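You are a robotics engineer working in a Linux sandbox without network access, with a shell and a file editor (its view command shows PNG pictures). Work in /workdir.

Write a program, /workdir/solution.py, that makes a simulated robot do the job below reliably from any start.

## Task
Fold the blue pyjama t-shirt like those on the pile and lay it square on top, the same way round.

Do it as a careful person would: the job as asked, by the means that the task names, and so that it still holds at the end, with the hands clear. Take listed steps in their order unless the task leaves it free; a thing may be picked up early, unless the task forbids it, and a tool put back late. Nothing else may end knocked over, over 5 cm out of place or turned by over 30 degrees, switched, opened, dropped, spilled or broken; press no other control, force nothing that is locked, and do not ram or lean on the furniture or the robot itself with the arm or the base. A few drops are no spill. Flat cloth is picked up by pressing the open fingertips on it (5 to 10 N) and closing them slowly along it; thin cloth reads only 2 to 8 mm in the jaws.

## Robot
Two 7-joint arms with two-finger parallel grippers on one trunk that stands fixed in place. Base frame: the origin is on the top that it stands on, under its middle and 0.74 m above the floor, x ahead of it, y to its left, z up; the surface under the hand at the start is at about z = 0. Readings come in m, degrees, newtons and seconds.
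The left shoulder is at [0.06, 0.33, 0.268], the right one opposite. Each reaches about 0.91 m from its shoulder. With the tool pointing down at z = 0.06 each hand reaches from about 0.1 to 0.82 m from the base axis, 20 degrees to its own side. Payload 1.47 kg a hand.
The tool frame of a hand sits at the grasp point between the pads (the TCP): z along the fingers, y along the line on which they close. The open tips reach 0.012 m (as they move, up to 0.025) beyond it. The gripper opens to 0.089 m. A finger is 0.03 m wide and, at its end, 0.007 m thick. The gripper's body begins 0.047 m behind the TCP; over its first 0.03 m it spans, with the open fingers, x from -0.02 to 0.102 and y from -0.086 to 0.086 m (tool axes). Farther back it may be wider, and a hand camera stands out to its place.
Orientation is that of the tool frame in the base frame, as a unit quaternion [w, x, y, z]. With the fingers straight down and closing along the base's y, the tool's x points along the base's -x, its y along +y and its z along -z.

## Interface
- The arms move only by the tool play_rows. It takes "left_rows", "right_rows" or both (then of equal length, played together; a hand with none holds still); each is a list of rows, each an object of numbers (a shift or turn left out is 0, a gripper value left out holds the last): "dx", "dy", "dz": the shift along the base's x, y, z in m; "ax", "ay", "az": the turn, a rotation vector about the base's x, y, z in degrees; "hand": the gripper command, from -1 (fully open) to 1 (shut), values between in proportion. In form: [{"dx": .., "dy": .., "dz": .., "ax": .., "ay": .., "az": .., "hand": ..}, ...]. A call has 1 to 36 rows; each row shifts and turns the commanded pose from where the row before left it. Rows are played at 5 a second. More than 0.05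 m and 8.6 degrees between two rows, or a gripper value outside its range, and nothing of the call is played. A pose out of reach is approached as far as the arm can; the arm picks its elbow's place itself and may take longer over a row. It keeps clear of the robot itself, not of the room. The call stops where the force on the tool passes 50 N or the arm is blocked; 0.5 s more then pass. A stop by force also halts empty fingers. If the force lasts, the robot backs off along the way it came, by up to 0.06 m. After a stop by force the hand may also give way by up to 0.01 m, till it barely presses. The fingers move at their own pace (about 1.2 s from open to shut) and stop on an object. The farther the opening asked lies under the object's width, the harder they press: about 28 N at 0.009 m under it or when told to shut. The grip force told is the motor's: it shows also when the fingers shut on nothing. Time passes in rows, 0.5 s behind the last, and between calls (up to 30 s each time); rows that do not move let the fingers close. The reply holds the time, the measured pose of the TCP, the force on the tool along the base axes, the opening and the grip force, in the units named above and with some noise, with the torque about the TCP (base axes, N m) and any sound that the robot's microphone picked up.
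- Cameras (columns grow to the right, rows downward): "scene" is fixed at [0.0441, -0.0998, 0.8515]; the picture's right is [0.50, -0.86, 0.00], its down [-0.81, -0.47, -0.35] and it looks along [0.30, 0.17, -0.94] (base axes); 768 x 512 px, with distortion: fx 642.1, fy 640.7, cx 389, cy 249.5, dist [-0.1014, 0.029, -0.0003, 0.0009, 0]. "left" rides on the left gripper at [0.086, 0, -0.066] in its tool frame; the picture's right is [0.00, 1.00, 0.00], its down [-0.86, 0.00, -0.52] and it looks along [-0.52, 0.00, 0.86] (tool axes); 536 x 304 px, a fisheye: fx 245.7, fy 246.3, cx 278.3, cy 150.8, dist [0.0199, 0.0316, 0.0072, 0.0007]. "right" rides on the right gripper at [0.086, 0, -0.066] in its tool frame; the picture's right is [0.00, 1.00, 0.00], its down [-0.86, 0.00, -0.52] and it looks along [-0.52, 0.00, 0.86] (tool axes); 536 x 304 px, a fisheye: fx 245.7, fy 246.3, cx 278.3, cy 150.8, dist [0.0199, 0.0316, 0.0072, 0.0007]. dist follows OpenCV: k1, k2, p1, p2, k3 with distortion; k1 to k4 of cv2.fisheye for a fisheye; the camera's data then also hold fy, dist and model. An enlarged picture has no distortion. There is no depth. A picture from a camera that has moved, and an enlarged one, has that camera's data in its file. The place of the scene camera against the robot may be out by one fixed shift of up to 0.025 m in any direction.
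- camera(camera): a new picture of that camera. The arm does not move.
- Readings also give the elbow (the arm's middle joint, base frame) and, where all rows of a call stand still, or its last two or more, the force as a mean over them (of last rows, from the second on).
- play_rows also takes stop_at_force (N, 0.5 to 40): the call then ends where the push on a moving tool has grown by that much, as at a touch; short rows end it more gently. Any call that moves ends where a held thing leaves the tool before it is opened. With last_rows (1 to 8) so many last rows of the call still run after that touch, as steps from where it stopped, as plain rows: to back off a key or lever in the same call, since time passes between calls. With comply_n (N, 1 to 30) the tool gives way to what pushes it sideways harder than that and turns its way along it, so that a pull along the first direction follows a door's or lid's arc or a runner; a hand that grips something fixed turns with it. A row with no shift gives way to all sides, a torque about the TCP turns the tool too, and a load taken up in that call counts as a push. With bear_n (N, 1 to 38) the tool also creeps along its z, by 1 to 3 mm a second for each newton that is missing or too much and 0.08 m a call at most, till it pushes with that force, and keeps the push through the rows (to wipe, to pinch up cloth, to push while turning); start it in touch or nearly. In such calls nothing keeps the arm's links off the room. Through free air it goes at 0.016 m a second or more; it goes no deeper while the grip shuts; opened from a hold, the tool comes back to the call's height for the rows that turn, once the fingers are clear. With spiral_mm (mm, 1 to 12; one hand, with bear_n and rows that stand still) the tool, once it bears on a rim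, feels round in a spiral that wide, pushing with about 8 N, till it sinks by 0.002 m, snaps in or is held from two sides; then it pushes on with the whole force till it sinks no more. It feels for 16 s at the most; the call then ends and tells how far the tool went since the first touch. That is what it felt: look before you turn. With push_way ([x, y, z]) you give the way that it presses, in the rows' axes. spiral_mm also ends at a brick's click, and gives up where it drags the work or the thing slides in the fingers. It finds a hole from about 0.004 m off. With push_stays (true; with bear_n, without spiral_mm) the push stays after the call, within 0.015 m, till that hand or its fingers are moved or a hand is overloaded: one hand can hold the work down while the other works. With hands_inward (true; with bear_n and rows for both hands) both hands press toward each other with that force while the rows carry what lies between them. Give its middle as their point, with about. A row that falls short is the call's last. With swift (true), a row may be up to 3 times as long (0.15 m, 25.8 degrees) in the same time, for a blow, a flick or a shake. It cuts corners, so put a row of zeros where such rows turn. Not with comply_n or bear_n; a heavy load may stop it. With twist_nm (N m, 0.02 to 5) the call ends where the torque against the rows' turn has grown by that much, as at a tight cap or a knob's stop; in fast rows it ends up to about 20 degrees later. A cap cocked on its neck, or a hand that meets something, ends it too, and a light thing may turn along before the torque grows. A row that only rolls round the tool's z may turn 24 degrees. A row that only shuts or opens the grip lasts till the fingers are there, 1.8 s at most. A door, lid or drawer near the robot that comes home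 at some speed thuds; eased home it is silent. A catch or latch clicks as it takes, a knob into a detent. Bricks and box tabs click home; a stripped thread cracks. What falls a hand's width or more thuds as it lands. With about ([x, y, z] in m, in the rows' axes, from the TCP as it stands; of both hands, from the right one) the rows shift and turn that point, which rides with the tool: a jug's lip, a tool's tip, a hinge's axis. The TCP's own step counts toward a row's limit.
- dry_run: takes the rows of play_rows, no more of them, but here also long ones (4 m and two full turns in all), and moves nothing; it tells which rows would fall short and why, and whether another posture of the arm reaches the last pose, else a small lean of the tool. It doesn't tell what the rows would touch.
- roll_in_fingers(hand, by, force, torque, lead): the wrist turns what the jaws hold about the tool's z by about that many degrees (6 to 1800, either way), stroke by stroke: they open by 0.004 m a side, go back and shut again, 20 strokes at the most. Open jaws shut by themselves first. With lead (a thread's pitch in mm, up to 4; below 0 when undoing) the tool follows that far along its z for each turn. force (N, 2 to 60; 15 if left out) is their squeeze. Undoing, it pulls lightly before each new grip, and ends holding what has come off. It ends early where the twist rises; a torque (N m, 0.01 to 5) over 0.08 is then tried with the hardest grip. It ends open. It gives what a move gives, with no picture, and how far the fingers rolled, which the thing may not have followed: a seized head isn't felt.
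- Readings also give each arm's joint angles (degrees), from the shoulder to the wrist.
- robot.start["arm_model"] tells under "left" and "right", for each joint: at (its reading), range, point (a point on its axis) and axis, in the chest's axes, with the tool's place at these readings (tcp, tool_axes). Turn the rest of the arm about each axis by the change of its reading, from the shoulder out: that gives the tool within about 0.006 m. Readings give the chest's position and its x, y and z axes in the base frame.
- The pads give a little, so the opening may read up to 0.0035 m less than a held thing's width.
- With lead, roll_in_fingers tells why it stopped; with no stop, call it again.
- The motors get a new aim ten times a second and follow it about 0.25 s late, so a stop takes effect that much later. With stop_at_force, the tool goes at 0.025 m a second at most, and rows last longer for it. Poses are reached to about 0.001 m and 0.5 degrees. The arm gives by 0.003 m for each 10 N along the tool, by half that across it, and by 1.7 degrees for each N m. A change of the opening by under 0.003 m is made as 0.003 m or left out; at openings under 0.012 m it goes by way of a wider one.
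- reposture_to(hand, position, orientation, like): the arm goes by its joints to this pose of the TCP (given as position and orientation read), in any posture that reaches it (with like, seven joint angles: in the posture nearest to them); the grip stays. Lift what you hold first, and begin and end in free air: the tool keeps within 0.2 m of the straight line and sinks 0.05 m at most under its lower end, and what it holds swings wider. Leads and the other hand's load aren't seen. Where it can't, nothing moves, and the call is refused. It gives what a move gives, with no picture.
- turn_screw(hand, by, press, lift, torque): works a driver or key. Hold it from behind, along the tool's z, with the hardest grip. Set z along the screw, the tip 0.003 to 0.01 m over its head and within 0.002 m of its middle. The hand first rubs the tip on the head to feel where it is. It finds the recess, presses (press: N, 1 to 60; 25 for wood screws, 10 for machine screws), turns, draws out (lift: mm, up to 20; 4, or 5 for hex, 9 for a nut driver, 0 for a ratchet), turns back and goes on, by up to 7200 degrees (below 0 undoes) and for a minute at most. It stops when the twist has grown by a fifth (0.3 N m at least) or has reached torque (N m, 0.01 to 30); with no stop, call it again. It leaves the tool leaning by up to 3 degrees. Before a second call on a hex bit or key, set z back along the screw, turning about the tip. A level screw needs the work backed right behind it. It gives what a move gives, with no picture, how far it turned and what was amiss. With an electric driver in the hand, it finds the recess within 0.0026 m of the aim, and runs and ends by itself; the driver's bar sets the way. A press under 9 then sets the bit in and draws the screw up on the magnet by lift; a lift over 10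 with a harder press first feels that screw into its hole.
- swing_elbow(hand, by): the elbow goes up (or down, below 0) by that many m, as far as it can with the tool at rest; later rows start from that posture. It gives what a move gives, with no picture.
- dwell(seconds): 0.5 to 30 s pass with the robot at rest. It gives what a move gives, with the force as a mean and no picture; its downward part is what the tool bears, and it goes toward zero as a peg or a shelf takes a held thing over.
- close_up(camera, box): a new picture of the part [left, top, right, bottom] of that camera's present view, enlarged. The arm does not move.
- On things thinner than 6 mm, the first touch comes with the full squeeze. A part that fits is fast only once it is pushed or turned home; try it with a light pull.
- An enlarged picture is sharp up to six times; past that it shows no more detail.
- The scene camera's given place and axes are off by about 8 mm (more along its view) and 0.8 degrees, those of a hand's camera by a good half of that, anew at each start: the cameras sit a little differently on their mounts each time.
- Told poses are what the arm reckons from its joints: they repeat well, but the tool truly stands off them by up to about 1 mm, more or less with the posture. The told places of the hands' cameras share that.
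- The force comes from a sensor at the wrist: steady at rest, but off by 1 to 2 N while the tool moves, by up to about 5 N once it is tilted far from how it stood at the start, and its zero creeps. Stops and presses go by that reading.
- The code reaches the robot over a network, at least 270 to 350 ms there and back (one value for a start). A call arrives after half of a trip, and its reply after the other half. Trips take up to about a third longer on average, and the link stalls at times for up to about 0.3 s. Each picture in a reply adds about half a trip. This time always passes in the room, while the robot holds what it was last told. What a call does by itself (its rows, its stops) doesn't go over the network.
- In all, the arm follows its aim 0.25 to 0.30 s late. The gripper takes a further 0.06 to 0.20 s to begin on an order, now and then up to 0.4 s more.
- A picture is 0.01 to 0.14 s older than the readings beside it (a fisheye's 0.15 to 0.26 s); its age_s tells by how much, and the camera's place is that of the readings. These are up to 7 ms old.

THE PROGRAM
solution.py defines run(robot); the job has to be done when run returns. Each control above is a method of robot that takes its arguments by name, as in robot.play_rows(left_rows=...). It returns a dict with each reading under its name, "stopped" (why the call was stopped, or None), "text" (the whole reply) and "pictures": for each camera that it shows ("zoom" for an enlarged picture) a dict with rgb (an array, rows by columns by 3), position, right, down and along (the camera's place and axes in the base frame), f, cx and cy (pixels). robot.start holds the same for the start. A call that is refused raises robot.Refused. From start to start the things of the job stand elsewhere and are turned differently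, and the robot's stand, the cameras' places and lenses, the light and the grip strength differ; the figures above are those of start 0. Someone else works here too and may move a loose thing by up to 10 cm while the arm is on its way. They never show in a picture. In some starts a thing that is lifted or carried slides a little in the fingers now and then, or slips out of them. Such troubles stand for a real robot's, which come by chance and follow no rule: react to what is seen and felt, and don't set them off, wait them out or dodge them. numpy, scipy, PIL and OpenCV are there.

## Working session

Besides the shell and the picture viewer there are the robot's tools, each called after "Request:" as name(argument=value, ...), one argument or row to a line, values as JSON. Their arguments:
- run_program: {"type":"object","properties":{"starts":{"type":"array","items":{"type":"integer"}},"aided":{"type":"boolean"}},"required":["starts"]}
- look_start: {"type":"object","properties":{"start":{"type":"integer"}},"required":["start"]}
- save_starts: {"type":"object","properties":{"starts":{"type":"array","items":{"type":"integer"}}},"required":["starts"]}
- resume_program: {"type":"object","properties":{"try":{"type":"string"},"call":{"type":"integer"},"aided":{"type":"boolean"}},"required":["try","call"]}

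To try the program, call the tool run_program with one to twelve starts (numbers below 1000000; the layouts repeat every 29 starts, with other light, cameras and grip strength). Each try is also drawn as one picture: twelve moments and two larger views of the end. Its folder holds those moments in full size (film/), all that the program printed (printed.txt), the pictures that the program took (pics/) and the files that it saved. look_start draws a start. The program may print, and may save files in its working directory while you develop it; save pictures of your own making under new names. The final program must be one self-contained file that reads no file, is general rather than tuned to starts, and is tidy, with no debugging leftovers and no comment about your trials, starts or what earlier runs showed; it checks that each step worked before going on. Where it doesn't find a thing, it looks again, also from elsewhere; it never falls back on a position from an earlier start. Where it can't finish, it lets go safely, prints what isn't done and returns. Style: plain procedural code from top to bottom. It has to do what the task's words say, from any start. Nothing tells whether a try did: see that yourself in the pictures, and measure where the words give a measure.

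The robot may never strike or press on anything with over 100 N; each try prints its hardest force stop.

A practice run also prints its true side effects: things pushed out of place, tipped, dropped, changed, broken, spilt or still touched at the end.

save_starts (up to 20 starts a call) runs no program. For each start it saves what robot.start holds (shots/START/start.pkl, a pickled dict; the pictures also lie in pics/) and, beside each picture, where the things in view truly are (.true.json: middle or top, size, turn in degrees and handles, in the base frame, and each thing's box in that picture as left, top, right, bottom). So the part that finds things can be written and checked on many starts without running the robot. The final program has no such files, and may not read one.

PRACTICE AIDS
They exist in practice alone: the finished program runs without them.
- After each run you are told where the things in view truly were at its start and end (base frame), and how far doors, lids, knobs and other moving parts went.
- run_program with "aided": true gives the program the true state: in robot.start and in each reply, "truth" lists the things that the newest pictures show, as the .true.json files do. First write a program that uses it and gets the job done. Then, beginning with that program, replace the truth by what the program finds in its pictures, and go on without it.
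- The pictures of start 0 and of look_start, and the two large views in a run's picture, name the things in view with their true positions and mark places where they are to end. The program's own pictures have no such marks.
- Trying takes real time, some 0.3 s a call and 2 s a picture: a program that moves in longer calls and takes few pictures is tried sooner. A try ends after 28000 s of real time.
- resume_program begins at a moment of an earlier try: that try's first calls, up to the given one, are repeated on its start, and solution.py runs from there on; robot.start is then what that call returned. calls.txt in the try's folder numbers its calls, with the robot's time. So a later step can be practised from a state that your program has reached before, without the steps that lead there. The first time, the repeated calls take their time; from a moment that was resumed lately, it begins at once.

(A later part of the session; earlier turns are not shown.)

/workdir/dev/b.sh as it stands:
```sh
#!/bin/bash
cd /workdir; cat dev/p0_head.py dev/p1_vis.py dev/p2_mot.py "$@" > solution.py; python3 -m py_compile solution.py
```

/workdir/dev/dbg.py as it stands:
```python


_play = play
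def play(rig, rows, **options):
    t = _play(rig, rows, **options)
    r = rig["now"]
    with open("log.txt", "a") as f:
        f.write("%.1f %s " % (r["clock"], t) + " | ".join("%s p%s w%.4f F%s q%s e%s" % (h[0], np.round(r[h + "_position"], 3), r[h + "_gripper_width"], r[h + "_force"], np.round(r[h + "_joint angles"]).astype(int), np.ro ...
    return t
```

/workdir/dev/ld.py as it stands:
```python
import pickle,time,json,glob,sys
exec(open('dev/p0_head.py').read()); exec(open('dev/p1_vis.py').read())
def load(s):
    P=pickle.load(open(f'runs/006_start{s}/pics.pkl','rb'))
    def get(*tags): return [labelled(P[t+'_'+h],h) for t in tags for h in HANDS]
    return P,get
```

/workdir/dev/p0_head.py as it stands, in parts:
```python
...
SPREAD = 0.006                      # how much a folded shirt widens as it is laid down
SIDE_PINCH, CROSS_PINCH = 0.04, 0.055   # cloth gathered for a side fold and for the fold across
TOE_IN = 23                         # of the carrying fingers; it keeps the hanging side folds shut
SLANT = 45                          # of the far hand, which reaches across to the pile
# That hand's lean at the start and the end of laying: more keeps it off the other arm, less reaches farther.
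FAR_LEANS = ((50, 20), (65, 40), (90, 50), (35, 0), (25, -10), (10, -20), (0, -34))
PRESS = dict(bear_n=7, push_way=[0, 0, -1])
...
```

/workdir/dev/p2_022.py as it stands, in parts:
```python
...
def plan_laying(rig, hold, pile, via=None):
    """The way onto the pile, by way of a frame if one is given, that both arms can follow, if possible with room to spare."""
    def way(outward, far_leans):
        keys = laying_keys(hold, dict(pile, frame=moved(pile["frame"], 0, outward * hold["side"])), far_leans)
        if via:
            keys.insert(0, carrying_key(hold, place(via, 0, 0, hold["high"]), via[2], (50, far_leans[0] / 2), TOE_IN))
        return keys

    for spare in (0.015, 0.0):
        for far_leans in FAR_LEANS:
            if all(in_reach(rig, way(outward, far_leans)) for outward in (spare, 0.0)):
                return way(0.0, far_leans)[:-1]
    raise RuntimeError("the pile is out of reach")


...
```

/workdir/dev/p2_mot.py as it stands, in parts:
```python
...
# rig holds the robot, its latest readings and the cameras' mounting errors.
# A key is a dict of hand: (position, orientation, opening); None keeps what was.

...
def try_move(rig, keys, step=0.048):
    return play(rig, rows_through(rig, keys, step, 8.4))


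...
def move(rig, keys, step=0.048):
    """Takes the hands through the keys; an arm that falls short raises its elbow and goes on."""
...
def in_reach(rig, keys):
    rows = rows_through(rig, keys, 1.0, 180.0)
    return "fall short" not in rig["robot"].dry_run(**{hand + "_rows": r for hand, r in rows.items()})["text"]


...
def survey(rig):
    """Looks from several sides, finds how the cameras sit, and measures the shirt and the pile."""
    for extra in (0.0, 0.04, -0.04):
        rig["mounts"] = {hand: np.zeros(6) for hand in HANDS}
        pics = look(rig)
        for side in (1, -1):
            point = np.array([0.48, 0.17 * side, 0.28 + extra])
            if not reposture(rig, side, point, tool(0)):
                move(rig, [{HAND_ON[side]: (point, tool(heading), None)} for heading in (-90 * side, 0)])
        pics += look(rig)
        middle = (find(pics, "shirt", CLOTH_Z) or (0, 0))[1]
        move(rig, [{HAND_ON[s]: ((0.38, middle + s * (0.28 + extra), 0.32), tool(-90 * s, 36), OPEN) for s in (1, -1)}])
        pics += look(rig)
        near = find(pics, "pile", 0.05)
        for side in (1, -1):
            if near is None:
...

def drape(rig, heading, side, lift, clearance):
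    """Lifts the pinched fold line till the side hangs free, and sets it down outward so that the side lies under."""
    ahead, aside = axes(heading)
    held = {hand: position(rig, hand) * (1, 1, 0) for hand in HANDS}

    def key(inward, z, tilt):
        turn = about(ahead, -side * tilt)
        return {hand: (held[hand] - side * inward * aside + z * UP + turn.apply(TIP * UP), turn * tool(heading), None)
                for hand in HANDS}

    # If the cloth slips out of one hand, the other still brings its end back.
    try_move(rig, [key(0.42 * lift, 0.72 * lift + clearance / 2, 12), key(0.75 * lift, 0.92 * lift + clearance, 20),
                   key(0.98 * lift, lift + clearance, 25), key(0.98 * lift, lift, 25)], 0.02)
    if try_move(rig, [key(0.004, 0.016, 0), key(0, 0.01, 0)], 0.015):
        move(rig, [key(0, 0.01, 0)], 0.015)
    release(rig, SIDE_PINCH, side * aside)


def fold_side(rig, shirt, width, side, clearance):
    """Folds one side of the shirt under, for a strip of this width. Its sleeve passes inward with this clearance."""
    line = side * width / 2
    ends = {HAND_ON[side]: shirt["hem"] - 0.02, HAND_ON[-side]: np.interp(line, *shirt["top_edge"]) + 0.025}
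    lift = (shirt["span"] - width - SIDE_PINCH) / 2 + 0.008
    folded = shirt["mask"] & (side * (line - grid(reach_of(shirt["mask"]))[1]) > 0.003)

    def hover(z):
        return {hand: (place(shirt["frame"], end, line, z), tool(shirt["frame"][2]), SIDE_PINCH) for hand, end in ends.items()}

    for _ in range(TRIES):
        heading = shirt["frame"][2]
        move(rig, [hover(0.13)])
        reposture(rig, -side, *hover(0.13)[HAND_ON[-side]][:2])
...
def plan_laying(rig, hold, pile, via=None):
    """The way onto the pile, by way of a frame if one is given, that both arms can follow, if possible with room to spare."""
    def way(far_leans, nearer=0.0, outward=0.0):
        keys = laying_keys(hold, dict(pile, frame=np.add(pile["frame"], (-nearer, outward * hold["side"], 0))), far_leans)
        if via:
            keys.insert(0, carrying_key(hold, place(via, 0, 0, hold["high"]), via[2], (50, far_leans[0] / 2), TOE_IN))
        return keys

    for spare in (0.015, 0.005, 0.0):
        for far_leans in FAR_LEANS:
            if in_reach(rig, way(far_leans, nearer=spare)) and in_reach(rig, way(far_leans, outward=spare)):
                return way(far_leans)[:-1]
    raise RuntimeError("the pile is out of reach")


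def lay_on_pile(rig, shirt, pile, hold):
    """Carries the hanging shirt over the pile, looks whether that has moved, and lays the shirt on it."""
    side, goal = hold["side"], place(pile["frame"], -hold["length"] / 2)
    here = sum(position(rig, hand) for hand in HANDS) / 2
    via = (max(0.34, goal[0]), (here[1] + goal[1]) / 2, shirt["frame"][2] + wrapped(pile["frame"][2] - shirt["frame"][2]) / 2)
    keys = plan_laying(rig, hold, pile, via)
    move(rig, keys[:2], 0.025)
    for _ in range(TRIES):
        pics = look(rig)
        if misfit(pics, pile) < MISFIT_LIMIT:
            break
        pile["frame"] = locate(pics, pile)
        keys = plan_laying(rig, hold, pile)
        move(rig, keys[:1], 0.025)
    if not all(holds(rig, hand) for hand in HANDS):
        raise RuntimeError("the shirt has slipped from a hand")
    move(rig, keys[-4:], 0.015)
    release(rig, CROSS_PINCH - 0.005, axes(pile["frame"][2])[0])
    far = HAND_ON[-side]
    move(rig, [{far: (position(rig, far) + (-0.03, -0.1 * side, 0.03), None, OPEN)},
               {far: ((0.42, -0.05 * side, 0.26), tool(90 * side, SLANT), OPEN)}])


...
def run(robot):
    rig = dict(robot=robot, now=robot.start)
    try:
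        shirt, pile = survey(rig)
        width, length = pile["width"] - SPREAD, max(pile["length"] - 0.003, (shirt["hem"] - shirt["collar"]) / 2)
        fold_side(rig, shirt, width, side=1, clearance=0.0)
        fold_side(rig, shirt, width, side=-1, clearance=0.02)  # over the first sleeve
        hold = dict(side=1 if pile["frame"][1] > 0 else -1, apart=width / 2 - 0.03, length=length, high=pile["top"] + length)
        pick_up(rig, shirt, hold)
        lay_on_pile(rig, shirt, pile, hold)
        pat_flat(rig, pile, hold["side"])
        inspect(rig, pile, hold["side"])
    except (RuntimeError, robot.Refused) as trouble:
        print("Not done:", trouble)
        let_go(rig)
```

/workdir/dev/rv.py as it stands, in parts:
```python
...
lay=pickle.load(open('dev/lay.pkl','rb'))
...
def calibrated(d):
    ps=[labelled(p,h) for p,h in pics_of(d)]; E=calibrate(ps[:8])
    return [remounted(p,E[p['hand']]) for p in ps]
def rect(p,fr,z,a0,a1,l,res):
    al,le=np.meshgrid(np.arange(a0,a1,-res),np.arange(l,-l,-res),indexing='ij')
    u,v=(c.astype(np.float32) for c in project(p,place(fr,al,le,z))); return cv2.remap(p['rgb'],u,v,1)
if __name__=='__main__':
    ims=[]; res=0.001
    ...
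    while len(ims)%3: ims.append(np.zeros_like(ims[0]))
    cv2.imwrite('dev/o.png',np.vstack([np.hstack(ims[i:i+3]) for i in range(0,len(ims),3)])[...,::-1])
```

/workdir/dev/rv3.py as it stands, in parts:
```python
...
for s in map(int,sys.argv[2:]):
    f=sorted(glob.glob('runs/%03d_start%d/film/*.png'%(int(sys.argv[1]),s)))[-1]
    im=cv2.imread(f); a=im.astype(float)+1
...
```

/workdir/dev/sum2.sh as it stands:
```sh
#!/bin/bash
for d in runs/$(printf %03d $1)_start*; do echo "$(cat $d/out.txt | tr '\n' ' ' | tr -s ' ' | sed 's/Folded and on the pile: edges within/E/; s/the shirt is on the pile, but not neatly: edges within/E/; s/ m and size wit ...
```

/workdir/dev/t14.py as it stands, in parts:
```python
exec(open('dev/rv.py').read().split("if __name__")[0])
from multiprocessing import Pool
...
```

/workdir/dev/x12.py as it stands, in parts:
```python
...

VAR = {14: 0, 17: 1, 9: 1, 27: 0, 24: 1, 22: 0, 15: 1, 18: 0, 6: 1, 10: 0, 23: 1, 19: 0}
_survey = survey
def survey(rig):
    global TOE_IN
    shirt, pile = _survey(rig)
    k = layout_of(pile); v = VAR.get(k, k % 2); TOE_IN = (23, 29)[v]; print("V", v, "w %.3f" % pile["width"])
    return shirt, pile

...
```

```bash
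cd /workdir; cat > dev/rv4.py <<'E'
exec(open('dev/rv.py').read().split("if __name__")[0])
ims=[]; res=0.001
for s in map(int,sys.argv[2:]):
    d='runs/%03d_start%d'%(int(sys.argv[1]),s); ps=calibrated(d); fr=lay[s%29]
    L=[p for p in ps if p['hand']=='left' and p['position'][2]>0.395 and p['n']>75][:2]
    a,b=(rect(p,fr,0.068,.145,-.145,.125,res)[:290,:250] for p in L)
    im=np.hstack([a[:,:125],b[:,125:]]).astype(float); im=np.clip(im*200/np.percentile(im,90),0,255).astype(np.uint8)
    cv2.rectangle(im,(int((.125-.0945)/res),int((.145-.1145)/res)),(int((.125+.0945)/res),int((.145+.1145)/res)),(255,0,0),1); cv2.putText(im,str(s),(4,16),0,0.6,(255,0,0),2)
    ims.append(im)
while len(ims)%6: ims.append(np.zeros_like(ims[0]))
cv2.imwrite('dev/o.png',np.vstack([np.hstack(ims[i:i+6]) for i in range(0,len(ims),6)])[...,::-1])
E
python3 dev/rv4.py 25 47 48 39 51 43 56 35 52 44 53 38 46
```

```text
(no output)
```

View /workdir/dev/o.png

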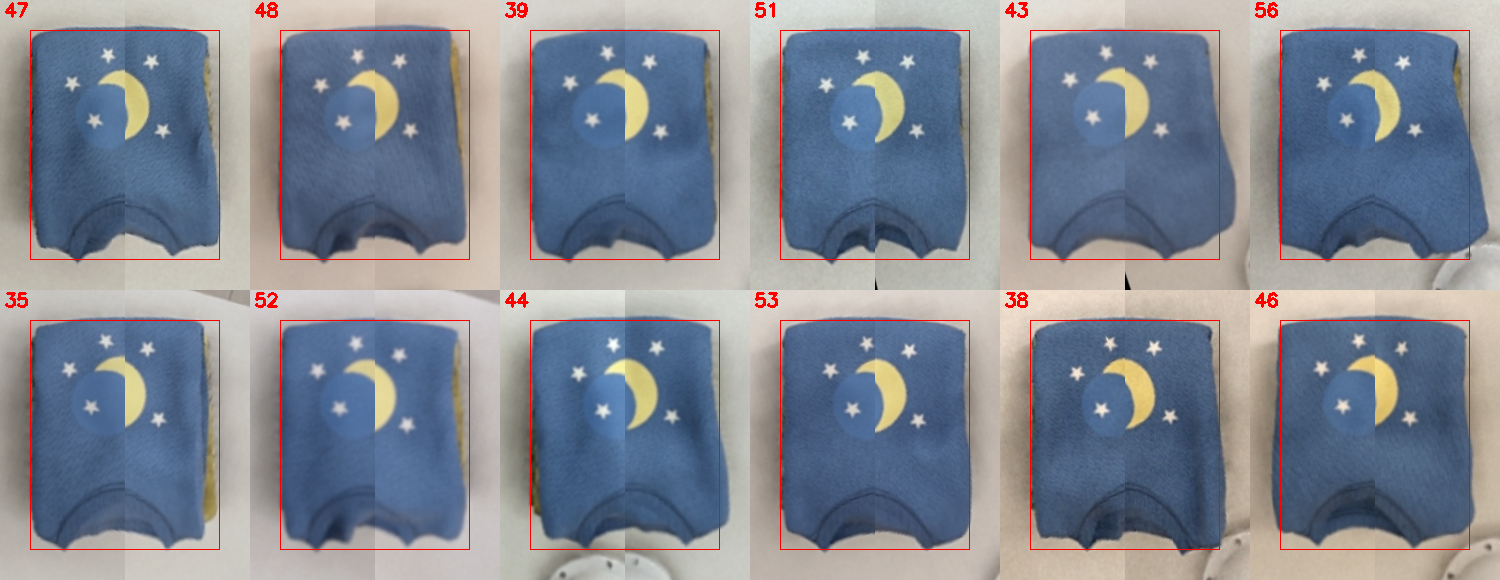

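```bash
cd /workdir; python3 - <<'E'
import cv2,glob,json,numpy as np
ims=[]
for s in (47,48,39,51,43,56,35,52,44,53,38,46):
    fs=sorted(glob.glob('/workdir/runs/025_start%d/pics/*_left.json'%s))
    c=[f for f in fs if 0.14<json.load(open(f))['position'][2]<0.2 and json.load(open(f))['position'][1]>0.05 and json.load(open(f))['position'][0]<0.4]
    im=cv2.imread(c[-1].replace('.json','.png'))[70:290,20:200].astype(float); im=np.clip(im*215/np.percentile(im,90),0,255).astype(np.uint8)
    im=cv2.resize(im,(250,305),interpolation=cv2.INTER_CUBIC); cv2.putText(im,str(s),(4,20),0,0.7,(0,0,255),2); ims.append(im)
cv2.imwrite('/workdir/dev/o.png',np.vstack([np.hstack(ims[i:i+6]) for i in range(0,12,6)]))
E
```

```text
(no output)
```

View /workdir/dev/o.png

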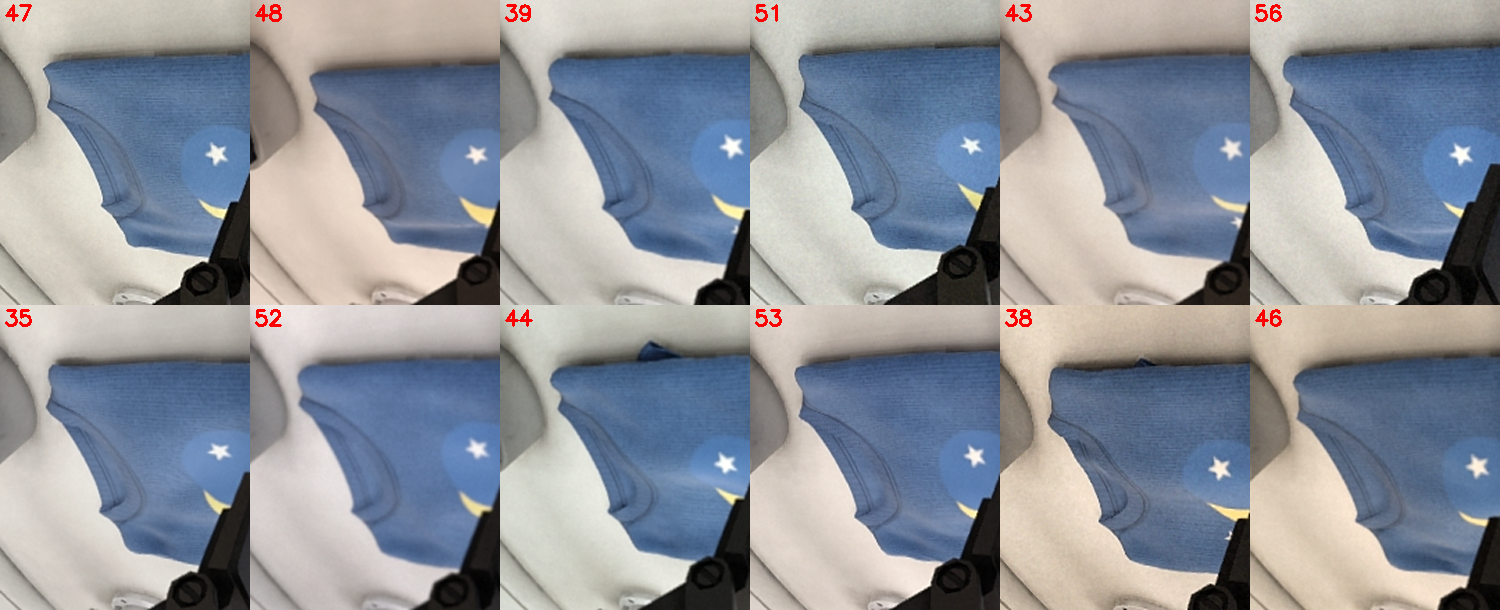

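```bash
cd /workdir && python3 - <<'E'
import cv2,glob,json,numpy as np
ims=[]
for s in (44,38,43,53):
    fs=sorted(glob.glob('/workdir/runs/025_start%d/pics/*_left.json'%s))
    c=[f for f in fs if 0.31<json.load(open(f))['position'][2]<0.335 and json.load(open(f))['position'][0]>0.5 and int(f.split('/')[-1][:3])>20]
    col=[]
    for f in c[:2]:
        im=cv2.imread(f.replace('.json','.png'))[130:270,280:440].astype(float); im=np.clip(im*215/np.percentile(im,90),0,255).astype(np.uint8)
        im=cv2.resize(im,None,fx=2.2,fy=2.2,interpolation=cv2.INTER_CUBIC); cv2.putText(im,'%d %s'%(s,f.split('/')[-1][:3]),(4,20),0,0.7,(0,0,255),2); col.append(im)
    ims.append(np.vstack(col))
cv2.imwrite('/workdir/dev/o.png',np.hstack(ims))
E
```

```text
(no output)
```

View /workdir/dev/o.png

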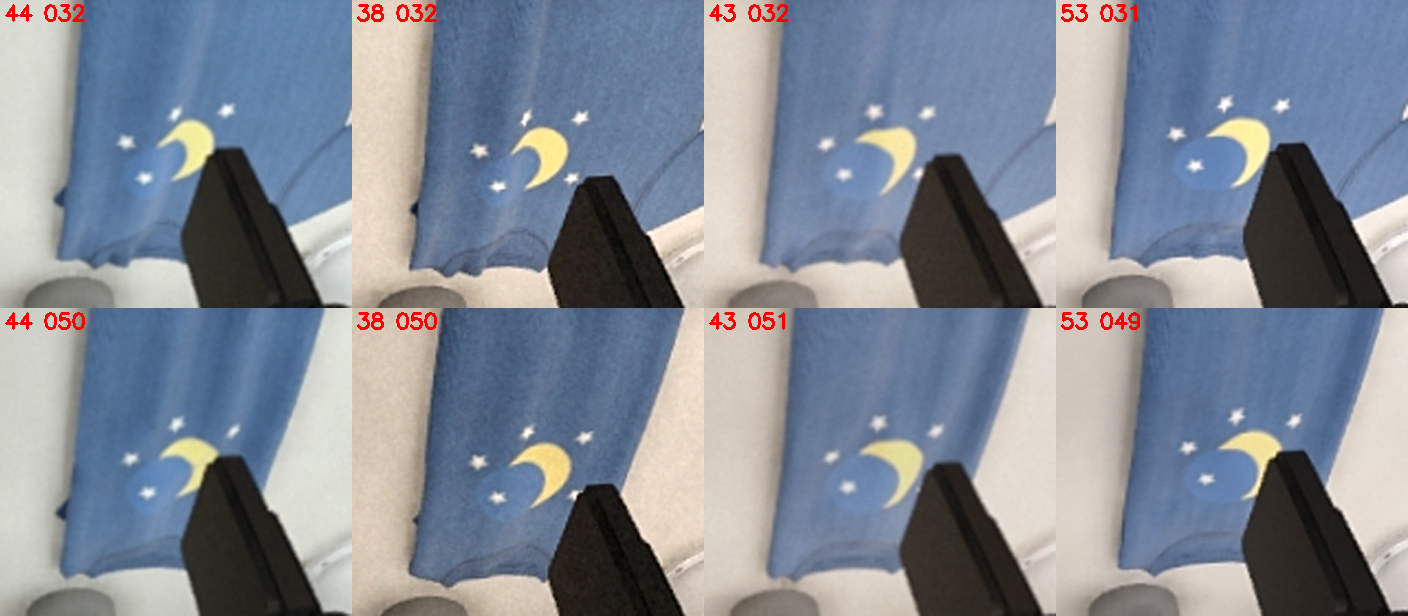

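```bash
cd /workdir; python3 dev/rv4.py 24 14 15 10 27 17 13 18 24 && cp dev/o.png dev/o1.png && python3 dev/rv4.py 22 215 216 218 219 220 221 222 223 224 225 226 && python3 - <<'E'
import cv2,numpy as np
a=cv2.imread('/workdir/dev/o1.png'); b=cv2.imread('/workdir/dev/o.png')
cv2.imwrite('/workdir/dev/o.png',np.vstack([a,b]))
E
```

```text
(no output)
```

View /workdir/dev/o.png

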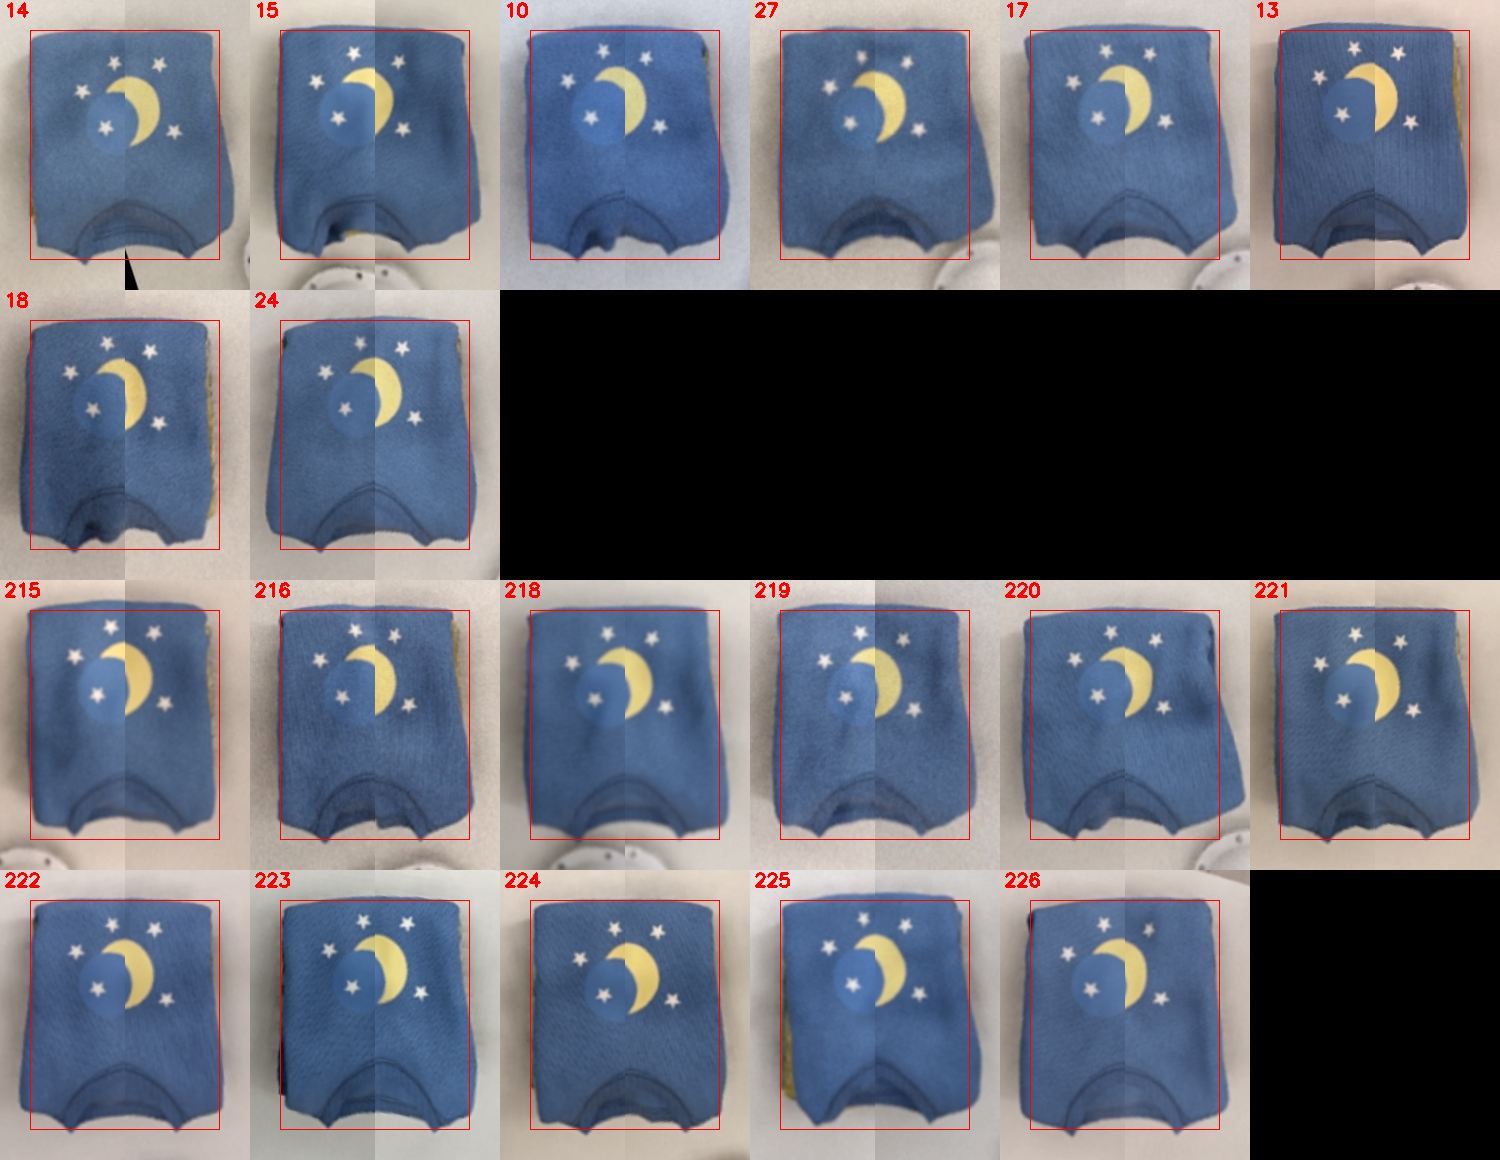

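```bash
cd /workdir && python3 - <<'E'
s=open('dev/p2_mot.py').read()
s=s.replace('def drape(rig, heading, side, lift, clearance):','def drape(rig, heading, side, flap):')
s=s.replace('''    try_move(rig, [key(0.42 * lift, 0.72 * lift + clearance / 2, 12), key(0.75 * lift, 0.92 * lift + clearance, 20),
                   key(0.98 * lift, lift + clearance, 25), key(0.98 * lift, lift, 25)], 0.02)
''','''    try_move(rig, [key(inward * flap, z * flap, tilt) for inward, z, tilt in ARCH], 0.02)
''')
s=s.replace('''def fold_side(rig, shirt, width, side, clearance):
    """Folds one side of the shirt under, for a strip of this width. Its sleeve passes inward with this clearance."""''','''def fold_side(rig, shirt, width, side):
    """Folds one side of the shirt, with its sleeve, under, along a line that leaves a strip of this width."""''')
s=s.replace('    lift = (shirt["span"] - width - SIDE_PINCH) / 2 + 0.008\n','    flap = (shirt["span"] - width - SIDE_PINCH) / 2\n').replace('drape(rig, heading, side, lift, clearance)','drape(rig, heading, side, flap)')
s=s.replace('''        fold_side(rig, shirt, width, side=1, clearance=0.0)
        fold_side(rig, shirt, width, side=-1, clearance=0.02)  # over the first sleeve
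''','''        for side in (1, -1):
            fold_side(rig, shirt, width, side)
''')
s=s.replace('''    for spare in (0.015, 0.005, 0.0):
        for far_leans in FAR_LEANS:
            if in_reach(rig, way(far_leans, nearer=spare)) and in_reach(rig, way(far_leans, outward=spare)):
''','''    for spare in (0.015, 0.0):
        for far_leans in FAR_LEANS:
            if in_reach(rig, way(far_leans, nearer=spare / 3)) and in_reach(rig, way(far_leans, outward=spare)):
''')
s=s.replace('''    move(rig, keys[-4:], 0.015)
''','''    try_move(rig, keys[-4:-3], 0.015)  # the collar touches down; beside the other arm, this may end a little short
    move(rig, keys[-3:], 0.015)
''')
open('dev/p2_mot.py','w').write(s)
h=open('dev/p0_head.py').read()
h=h.replace('TOE_IN = 23 ','TOE_IN = 29 ').replace('(90, 50), (35, 0)','(80, 45), (35, 0)').replace('(10, -20), (0, -34))','(10, -20), (0, -34), (90, 50))')
h=h.replace('TOE_IN = 29 ','''# The way of a pinched fold line, high enough for the sleeve to hang free: inward and up in lengths of the flap, and tilt.
ARCH = ((0.44, 0.84, 12), (0.79, 1.12, 20), (1.1, 1.2, 25))
TOE_IN = 29 ''')
open('dev/p0_head.py','w').write(h)
x=open('dev/x12.py').read()
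x=x.replace('global TOE_IN','global SPREAD').replace('TOE_IN = (23, 29)[v]','SPREAD = (0.006, 0.002)[v]').replace('VAR = {14: 0, 17: 1, 9: 1, 27: 0, 24: 1, 22: 0, 15: 1, 18: 0, 6: 1, 10: 0, 23: 1, 19: 0}','VAR = {14: 0, 17: 1, 9: 1, 27: 0, 24: 0, 22: 1, 15: 1, 18: 0, 6: 0, 10: 1, 23: 1, 19: 1}')
open('dev/x12.py','w').write(x)
E
dev/b.sh dev/dbg.py dev/lay_tab.py dev/x12.py; grep -n "clearance\|lift\b" solution.py
```

```text
(no output)
```

Request:
run_program(
  starts=[72,101,75,67,85,82,80,73,76,64,68,77],
  aided=true,
)

```text
start 72: the program ran to its end; ended at 138 s after 78 calls; force stops 0; side effects: none; picture: runs/026_start72/film.png
truly, at the start (base frame, m): blue pyjama t-shirt middle [0.284, -0.05, 0.002], its own corners (two of the hem, then the upper outer ends) [[0.526, -0.2, 0.002], [0.503, 0.132, 0.002], [0.152, 0.193, 0.003], [0.187, -0.31, 0.003]], the middle of its top edge [0.081, -0.065, 0.002], 100% lying open; folded yellow t-shirt middle [0.286, 0.419, 0.052], turned 61.0 degrees; folded green t-shirt middle [0.289, 0.423, 0.031], turned 62.0 degrees; folded grey t-shirt middle [0.281, 0.421, 0.01], turned 59.0 degrees
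truly, at the end (base frame, m): blue pyjama t-shirt middle [0.297, 0.417, 0.076], its own corners (two of the hem, then the upper outer ends) [[0.205, 0.443, 0.067], [0.224, 0.459, 0.069], [0.273, 0.424, 0.07], [0.251, 0.476, 0.088]], the middle of its top edge [0.215, 0.476, 0.064], 28% lying open; folded yellow t-shirt middle [0.286, 0.419, 0.052], turned 61.0 degrees; folded green t-shirt middle [0.289, 0.423, 0.031], turned 62.0 degrees; folded grey t-shirt middle [0.281, 0.421, 0.01], turned 59.0 degrees

start 101: the program ran to its end; ended at 137 s after 78 calls; force stops 0; side effects: none; picture: runs/026_start101/film.png
truly, at the start (base frame, m): blue pyjama t-shirt middle [0.284, -0.05, 0.002], its own corners (two of the hem, then the upper outer ends) [[0.526, -0.2, 0.002], [0.503, 0.132, 0.002], [0.152, 0.193, 0.003], [0.187, -0.31, 0.003]], the middle of its top edge [0.081, -0.065, 0.002], 100% lying open; folded yellow t-shirt middle [0.286, 0.419, 0.052], turned 61.0 degrees; folded green t-shirt middle [0.289, 0.423, 0.031], turned 62.0 degrees; folded grey t-shirt middle [0.281, 0.421, 0.01], turned 59.0 degrees
truly, at the end (base frame, m): blue pyjama t-shirt middle [0.298, 0.413, 0.075], its own corners (two of the hem, then the upper outer ends) [[0.212, 0.442, 0.076], [0.239, 0.468, 0.078], [0.26, 0.418, 0.067], [0.272, 0.467, 0.087]], the middle of its top edge [0.199, 0.462, 0.064], 29% lying open; folded yellow t-shirt middle [0.286, 0.419, 0.052], turned 61.0 degrees; folded green t-shirt middle [0.289, 0.423, 0.031], turned 62.0 degrees; folded grey t-shirt middle [0.281, 0.421, 0.01], turned 59.0 degrees

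start 75: the program ran to its end; ended at 141 s after 77 calls; force stops 0; side effects: none; picture: runs/026_start75/film.png
truly, at the start (base frame, m): blue pyjama t-shirt middle [0.284, -0.05, 0.002], its own corners (two of the hem, then the upper outer ends) [[0.526, -0.2, 0.002], [0.503, 0.132, 0.002], [0.152, 0.193, 0.003], [0.187, -0.31, 0.003]], the middle of its top edge [0.081, -0.065, 0.002], 100% lying open
truly, at the end (base frame, m): blue pyjama t-shirt middle [0.285, 0.425, 0.075], its own corners (two of the hem, then the upper outer ends) [[0.2, 0.421, 0.073], [0.202, 0.459, 0.07], [0.246, 0.428, 0.07], [0.239, 0.463, 0.091]], the middle of its top edge [0.171, 0.442, 0.064], 29% lying open; folded yellow t-shirt middle [0.277, 0.426, 0.052], turned 82.0 degrees; folded green t-shirt middle [0.274, 0.438, 0.031], turned 83.0 degrees; folded grey t-shirt middle [0.268, 0.435, 0.01], turned 80.0 degrees

start 67: the program ran to its end; ended at 151 s after 77 calls; force stops 0; side effects: none; picture: runs/026_start67/film.png
truly, at the start (base frame, m): blue pyjama t-shirt middle [0.284, -0.05, 0.002], its own corners (two of the hem, then the upper outer ends) [[0.526, -0.2, 0.002], [0.503, 0.132, 0.002], [0.152, 0.193, 0.003], [0.187, -0.31, 0.003]], the middle of its top edge [0.081, -0.065, 0.002], 100% lying open; folded yellow t-shirt middle [0.289, 0.38, 0.052], turned 66.0 degrees; folded green t-shirt middle [0.29, 0.385, 0.031], turned 67.0 degrees; folded grey t-shirt middle [0.283, 0.38, 0.01], turned 65.0 degrees
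truly, at the end (base frame, m): blue pyjama t-shirt middle [0.299, 0.374, 0.075], its own corners (two of the hem, then the upper outer ends) [[0.2, 0.382, 0.068], [0.238, 0.42, 0.064], [0.259, 0.379, 0.068], [0.247, 0.424, 0.088]], the middle of its top edge [0.202, 0.424, 0.064], 29% lying open; folded yellow t-shirt middle [0.289, 0.379, 0.052], turned 66.0 degrees; folded green t-shirt middle [0.291, 0.385, 0.031], turned 67.0 degrees; folded grey t-shirt middle [0.283, 0.38, 0.01], turned 65.0 degrees

start 85: the program ran to its end; ended at 144 s after 77 calls; force stops 0; side effects: none; picture: runs/026_start85/film.png
truly, at the start (base frame, m): blue pyjama t-shirt middle [0.284, -0.05, 0.002], its own corners (two of the hem, then the upper outer ends) [[0.526, -0.2, 0.002], [0.503, 0.132, 0.002], [0.152, 0.193, 0.003], [0.187, -0.31, 0.003]], the middle of its top edge [0.081, -0.065, 0.002], 100% lying open; folded yellow t-shirt middle [0.283, 0.365, 0.052], turned 69.0 degrees; folded green t-shirt middle [0.283, 0.373, 0.031], turned 71.0 degrees; folded grey t-shirt middle [0.276, 0.368, 0.01], turned 68.0 degrees
truly, at the end (base frame, m): blue pyjama t-shirt middle [0.293, 0.363, 0.075], its own corners (two of the hem, then the upper outer ends) [[0.204, 0.37, 0.081], [0.22, 0.399, 0.074], [0.241, 0.372, 0.076], [0.239, 0.385, 0.086]], the middle of its top edge [0.205, 0.398, 0.064], 29% lying open; folded yellow t-shirt middle [0.283, 0.365, 0.052], turned 69.0 degrees; folded green t-shirt middle [0.283, 0.373, 0.031], turned 70.0 degrees; folded grey t-shirt middle [0.276, 0.368, 0.01], turned 68.0 degrees

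start 82: the program ran to its end; ended at 137 s after 77 calls; force stops 0; side effects: none; picture: runs/026_start82/film.png
truly, at the start (base frame, m): blue pyjama t-shirt middle [0.284, -0.05, 0.002], its own corners (two of the hem, then the upper outer ends) [[0.526, -0.2, 0.002], [0.503, 0.132, 0.002], [0.152, 0.193, 0.003], [0.187, -0.31, 0.003]], the middle of its top edge [0.081, -0.065, 0.002], 100% lying open; folded yellow t-shirt middle [0.322, 0.43, 0.052], turned 70.0 degrees
truly, at the end (base frame, m): blue pyjama t-shirt middle [0.336, 0.431, 0.075], its own corners (two of the hem, then the upper outer ends) [[0.266, 0.439, 0.074], [0.272, 0.45, 0.074], [0.303, 0.433, 0.067], [0.308, 0.496, 0.08]], the middle of its top edge [0.23, 0.481, 0.064], 29% lying open; folded yellow t-shirt middle [0.322, 0.43, 0.052], turned 70.0 degrees; folded green t-shirt middle [0.323, 0.439, 0.031], turned 71.0 degrees; folded grey t-shirt middle [0.316, 0.433, 0.01], turned 68.0 degrees

start 80: the program ran to its end; ended at 141 s after 77 calls; force stops 0; side effects: none; picture: runs/026_start80/film.png
truly, at the start (base frame, m): blue pyjama t-shirt middle [0.284, -0.05, 0.002], its own corners (two of the hem, then the upper outer ends) [[0.526, -0.2, 0.002], [0.503, 0.132, 0.002], [0.152, 0.193, 0.003], [0.187, -0.31, 0.003]], the middle of its top edge [0.081, -0.065, 0.002], 100% lying open; folded yellow t-shirt middle [0.329, 0.43, 0.052], turned 65.0 degrees; folded green t-shirt middle [0.33, 0.435, 0.031], turned 66.0 degrees; folded grey t-shirt middle [0.323, 0.43, 0.01], turned 63.0 degrees
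truly, at the end (base frame, m): blue pyjama t-shirt middle [0.34, 0.429, 0.075], its own corners (two of the hem, then the upper outer ends) [[0.238, 0.449, 0.068], [0.267, 0.477, 0.073], [0.31, 0.432, 0.07], [0.32, 0.475, 0.08]], the middle of its top edge [0.245, 0.475, 0.064], 28% lying open; folded yellow t-shirt middle [0.329, 0.43, 0.052], turned 65.0 degrees; folded green t-shirt middle [0.33, 0.435, 0.031], turned 66.0 degrees; folded grey t-shirt middle [0.323, 0.43, 0.01], turned 63.0 degrees

start 73: the program ran to its end; ended at 141 s after 77 calls; force stops 0; side effects: none; picture: runs/026_start73/film.png
truly, at the start (base frame, m): blue pyjama t-shirt middle [0.284, -0.05, 0.002], its own corners (two of the hem, then the upper outer ends) [[0.526, -0.2, 0.002], [0.503, 0.132, 0.002], [0.152, 0.193, 0.003], [0.187, -0.31, 0.003]], the middle of its top edge [0.081, -0.065, 0.002], 100% lying open; folded yellow t-shirt middle [0.275, 0.375, 0.052], turned 107.0 degrees; folded green t-shirt middle [0.269, 0.38, 0.031], turned 108.0 degrees; folded grey t-shirt middle [0.265, 0.37, 0.01], turned 105.0 degrees
truly, at the end (base frame, m): blue pyjama t-shirt middle [0.285, 0.383, 0.075], its own corners (two of the hem, then the upper outer ends) [[0.195, 0.345, 0.075], [0.204, 0.368, 0.069], [0.246, 0.369, 0.068], [0.232, 0.42, 0.087]], the middle of its top edge [0.189, 0.35, 0.064], 27% lying open; folded yellow t-shirt middle [0.275, 0.375, 0.052], turned 107.0 degrees; folded green t-shirt middle [0.269, 0.38, 0.031], turned 108.0 degrees; folded grey t-shirt middle [0.265, 0.37, 0.01], turned 105.0 degrees

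start 76: the program ran to its end; ended at 143 s after 80 calls; force stops 0; side effects: none; picture: runs/026_start76/film.png
truly, at the start (base frame, m): blue pyjama t-shirt middle [0.284, -0.05, 0.002], its own corners (two of the hem, then the upper outer ends) [[0.526, -0.2, 0.002], [0.503, 0.132, 0.002], [0.152, 0.193, 0.003], [0.187, -0.31, 0.003]], the middle of its top edge [0.081, -0.065, 0.002], 100% lying open; folded yellow t-shirt middle [0.331, 0.43, 0.052], turned 106.0 degrees
truly, at the end (base frame, m): blue pyjama t-shirt middle [0.347, 0.439, 0.076], its own corners (two of the hem, then the upper outer ends) [[0.268, 0.397, 0.071], [0.257, 0.42, 0.069], [0.316, 0.419, 0.067], [0.295, 0.468, 0.092]], the middle of its top edge [0.238, 0.418, 0.066], 27% lying open; folded yellow t-shirt middle [0.331, 0.43, 0.052], turned 106.0 degrees; folded green t-shirt middle [0.325, 0.434, 0.031], turned 107.0 degrees; folded grey t-shirt middle [0.321, 0.425, 0.01], turned 105.0 degrees

start 64: the program ran to its end; ended at 150 s after 81 calls; force stops 0; side effects: none; picture: runs/026_start64/film.png
truly, at the start (base frame, m): blue pyjama t-shirt middle [0.284, -0.05, 0.002], its own corners (two of the hem, then the upper outer ends) [[0.526, -0.2, 0.002], [0.503, 0.132, 0.002], [0.152, 0.193, 0.003], [0.187, -0.31, 0.003]], the middle of its top edge [0.081, -0.065, 0.002], 100% lying open; folded yellow t-shirt middle [0.394, 0.432, 0.052], turned 106.0 degrees; folded green t-shirt middle [0.388, 0.436, 0.031], turned 107.0 degrees; folded grey t-shirt middle [0.384, 0.427, 0.01], turned 105.0 degrees
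truly, at the end (base frame, m): blue pyjama t-shirt middle [0.404, 0.437, 0.074], its own corners (two of the hem, then the upper outer ends) [[0.334, 0.39, 0.067], [0.313, 0.428, 0.069], [0.365, 0.407, 0.077], [0.344, 0.464, 0.081]], the middle of its top edge [0.312, 0.407, 0.064], 27% lying open; folded yellow t-shirt middle [0.394, 0.432, 0.052], turned 106.0 degrees; folded green t-shirt middle [0.388, 0.436, 0.031], turned 107.0 degrees; folded grey t-shirt middle [0.384, 0.427, 0.01], turned 105.0 degrees

start 68: the program ran to its end; ended at 139 s after 77 calls; force stops 0; side effects: none; picture: runs/026_start68/film.png
truly, at the start (base frame, m): blue pyjama t-shirt middle [0.284, -0.05, 0.002], its own corners (two of the hem, then the upper outer ends) [[0.526, -0.2, 0.002], [0.503, 0.132, 0.002], [0.152, 0.193, 0.003], [0.187, -0.31, 0.003]], the middle of its top edge [0.081, -0.065, 0.002], 100% lying open; folded yellow t-shirt middle [0.342, 0.418, 0.052], turned 66.0 degrees; folded green t-shirt middle [0.343, 0.424, 0.031], turned 67.0 degrees; folded grey t-shirt middle [0.336, 0.419, 0.01], turned 65.0 degrees
truly, at the end (base frame, m): blue pyjama t-shirt middle [0.355, 0.415, 0.075], its own corners (two of the hem, then the upper outer ends) [[0.253, 0.421, 0.071], [0.291, 0.455, 0.067], [0.315, 0.417, 0.074], [0.328, 0.468, 0.089]], the middle of its top edge [0.251, 0.456, 0.064], 29% lying open; folded yellow t-shirt middle [0.342, 0.418, 0.052], turned 66.0 degrees; folded green t-shirt middle [0.343, 0.424, 0.031], turned 67.0 degrees; folded grey t-shirt middle [0.336, 0.419, 0.01], turned 65.0 degrees

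start 77: the program ran to its end; ended at 139 s after 77 calls; force stops 0; side effects: none; picture: runs/026_start77/film.png
truly, at the start (base frame, m): blue pyjama t-shirt middle [0.284, -0.05, 0.002], its own corners (two of the hem, then the upper outer ends) [[0.526, -0.2, 0.002], [0.503, 0.132, 0.002], [0.152, 0.193, 0.003], [0.187, -0.31, 0.003]], the middle of its top edge [0.081, -0.065, 0.002], 100% lying open; folded yellow t-shirt middle [0.33, 0.331, 0.052], turned 83.0 degrees; folded green t-shirt middle [0.327, 0.343, 0.031], turned 84.0 degrees; folded grey t-shirt middle [0.322, 0.339, 0.01], turned 81.0 degrees
truly, at the end (base frame, m): blue pyjama t-shirt middle [0.343, 0.332, 0.075], its own corners (two of the hem, then the upper outer ends) [[0.254, 0.308, 0.073], [0.285, 0.35, 0.082], [0.293, 0.311, 0.068], [0.291, 0.367, 0.088]], the middle of its top edge [0.235, 0.35, 0.064], 29% lying open; folded yellow t-shirt middle [0.33, 0.331, 0.052], turned 83.0 degrees; folded green t-shirt middle [0.327, 0.343, 0.031], turned 84.0 degrees; folded grey t-shirt middle [0.322, 0.339, 0.01], turned 81.0 degrees
```

```bash
cd /workdir && dev/sum2.sh 26; python3 dev/rv4.py 26 72 101 85 82 76 64 75 67 80 73 68 77
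```

```text
V 0 w 0.191 m11 m14 strip 21 [-34 34 -51 50] leans (50, 20) 3 m11 L [107 99 95] R [81 85 81] max 109 87 ends -118 118 E 13 S 05 J 10 end 97 [-10 2 -4 58]  #82
V 0 w 0.191 m6 m7 strip 23 [-30 35 -52 46] leans (35, 0) 6 m7 L [99 97 93] R [87 85 81] max 101 89 ends -104 122 E 12 S 07 J 06 end 99 [-12 13 -6 47]  #76
V 0 w 0.191 m9 m7 strip 21 [-28 24 -54 53] leans (25, -10) 7 m5 L [97 93 89] R [93 89 85] max 99 93 ends -108 118 E 08 S 05 J 06 end 0.1 [-23 20 -16 45]  #64
V 0 w 0.193 m7 m10 strip 27 [-30 56 -54 46] leans (65, 40) 4 m12 L [99 97 95] R [93 85 85] max 99 95 ends -110 118 E 08 S 07 J 10 end 0.1 [-16 7 -2 34]  #72
V 0 w 0.193 m9 m7 strip 21 [-30 40 -52 45] leans (65, 40) 4 m3 L [95 93 93] R [103 93 85] max 97 103 ends -112 118 E 07 S 07 J 12 end 96 [-15 20 -14 35]  #101
V 0 w 0.195 m9 m9 strip 21 [-35 54 -53 46] leans (50, 20) 3 m9 L [107 103 95] R [105 95 85] max 109 107 ends -106 118 E 12 S 21 J 14 end 0.1 [-22 11 -8 4]  #85
V 1 w 0.187 m7 m11 strip 21 [-31 57 -52 54] leans (50, 20) 3 m14 L [93 95 93] R [87 85 87] max 97 89 ends -110 118 E 07 S 05 J 02 end 99 [-7 12 1 54]  #73
V 1 w 0.189 m7 m9 strip 23 [-35 47 -52 24] leans (50, 20) 3 m5 L [99 99 95] R [89 85 83] max 101 91 ends -110 114 E 07 S 05 J 06 end 96 [-20 17 -6 37]  #80
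V 1 w 0.189 m7 m9 strip 23 [-40 48 -49 46] leans (50, 20) 3 m11 L [107 105 93] R [95 91 83] max 109 97 ends -112 118 E 14 S 17 J 08 end 96 [-31 14 -24 31]  #77
V 1 w 0.193 m7 m11 strip 24 [-45 48 -47 46] leans (50, 20) 3 m9 L [101 97 91] R [101 93 87] max 103 103 ends -112 118 E 07 S 13 J 12 end 97 [-31 19 -11 26]  #67
V 1 w 0.193 m7 m9 strip 23 [-38 55 -47 45] leans (50, 20) 3 m11 L [97 97 95] R [97 91 89] max 97 97 ends -112 118 E 06 S 05 J 06 end 95 [-32 14 -12 40]  #68
V 1 w 0.195 m9 m11 strip 21 [-50 56 -37 43] leans (50, 20) 3 m11 L [99 95 95] R [101 93 91] max 99 101 ends -118 118 E 04 S 05 J 10 end 96 [-12 26 0 34]  #75
```

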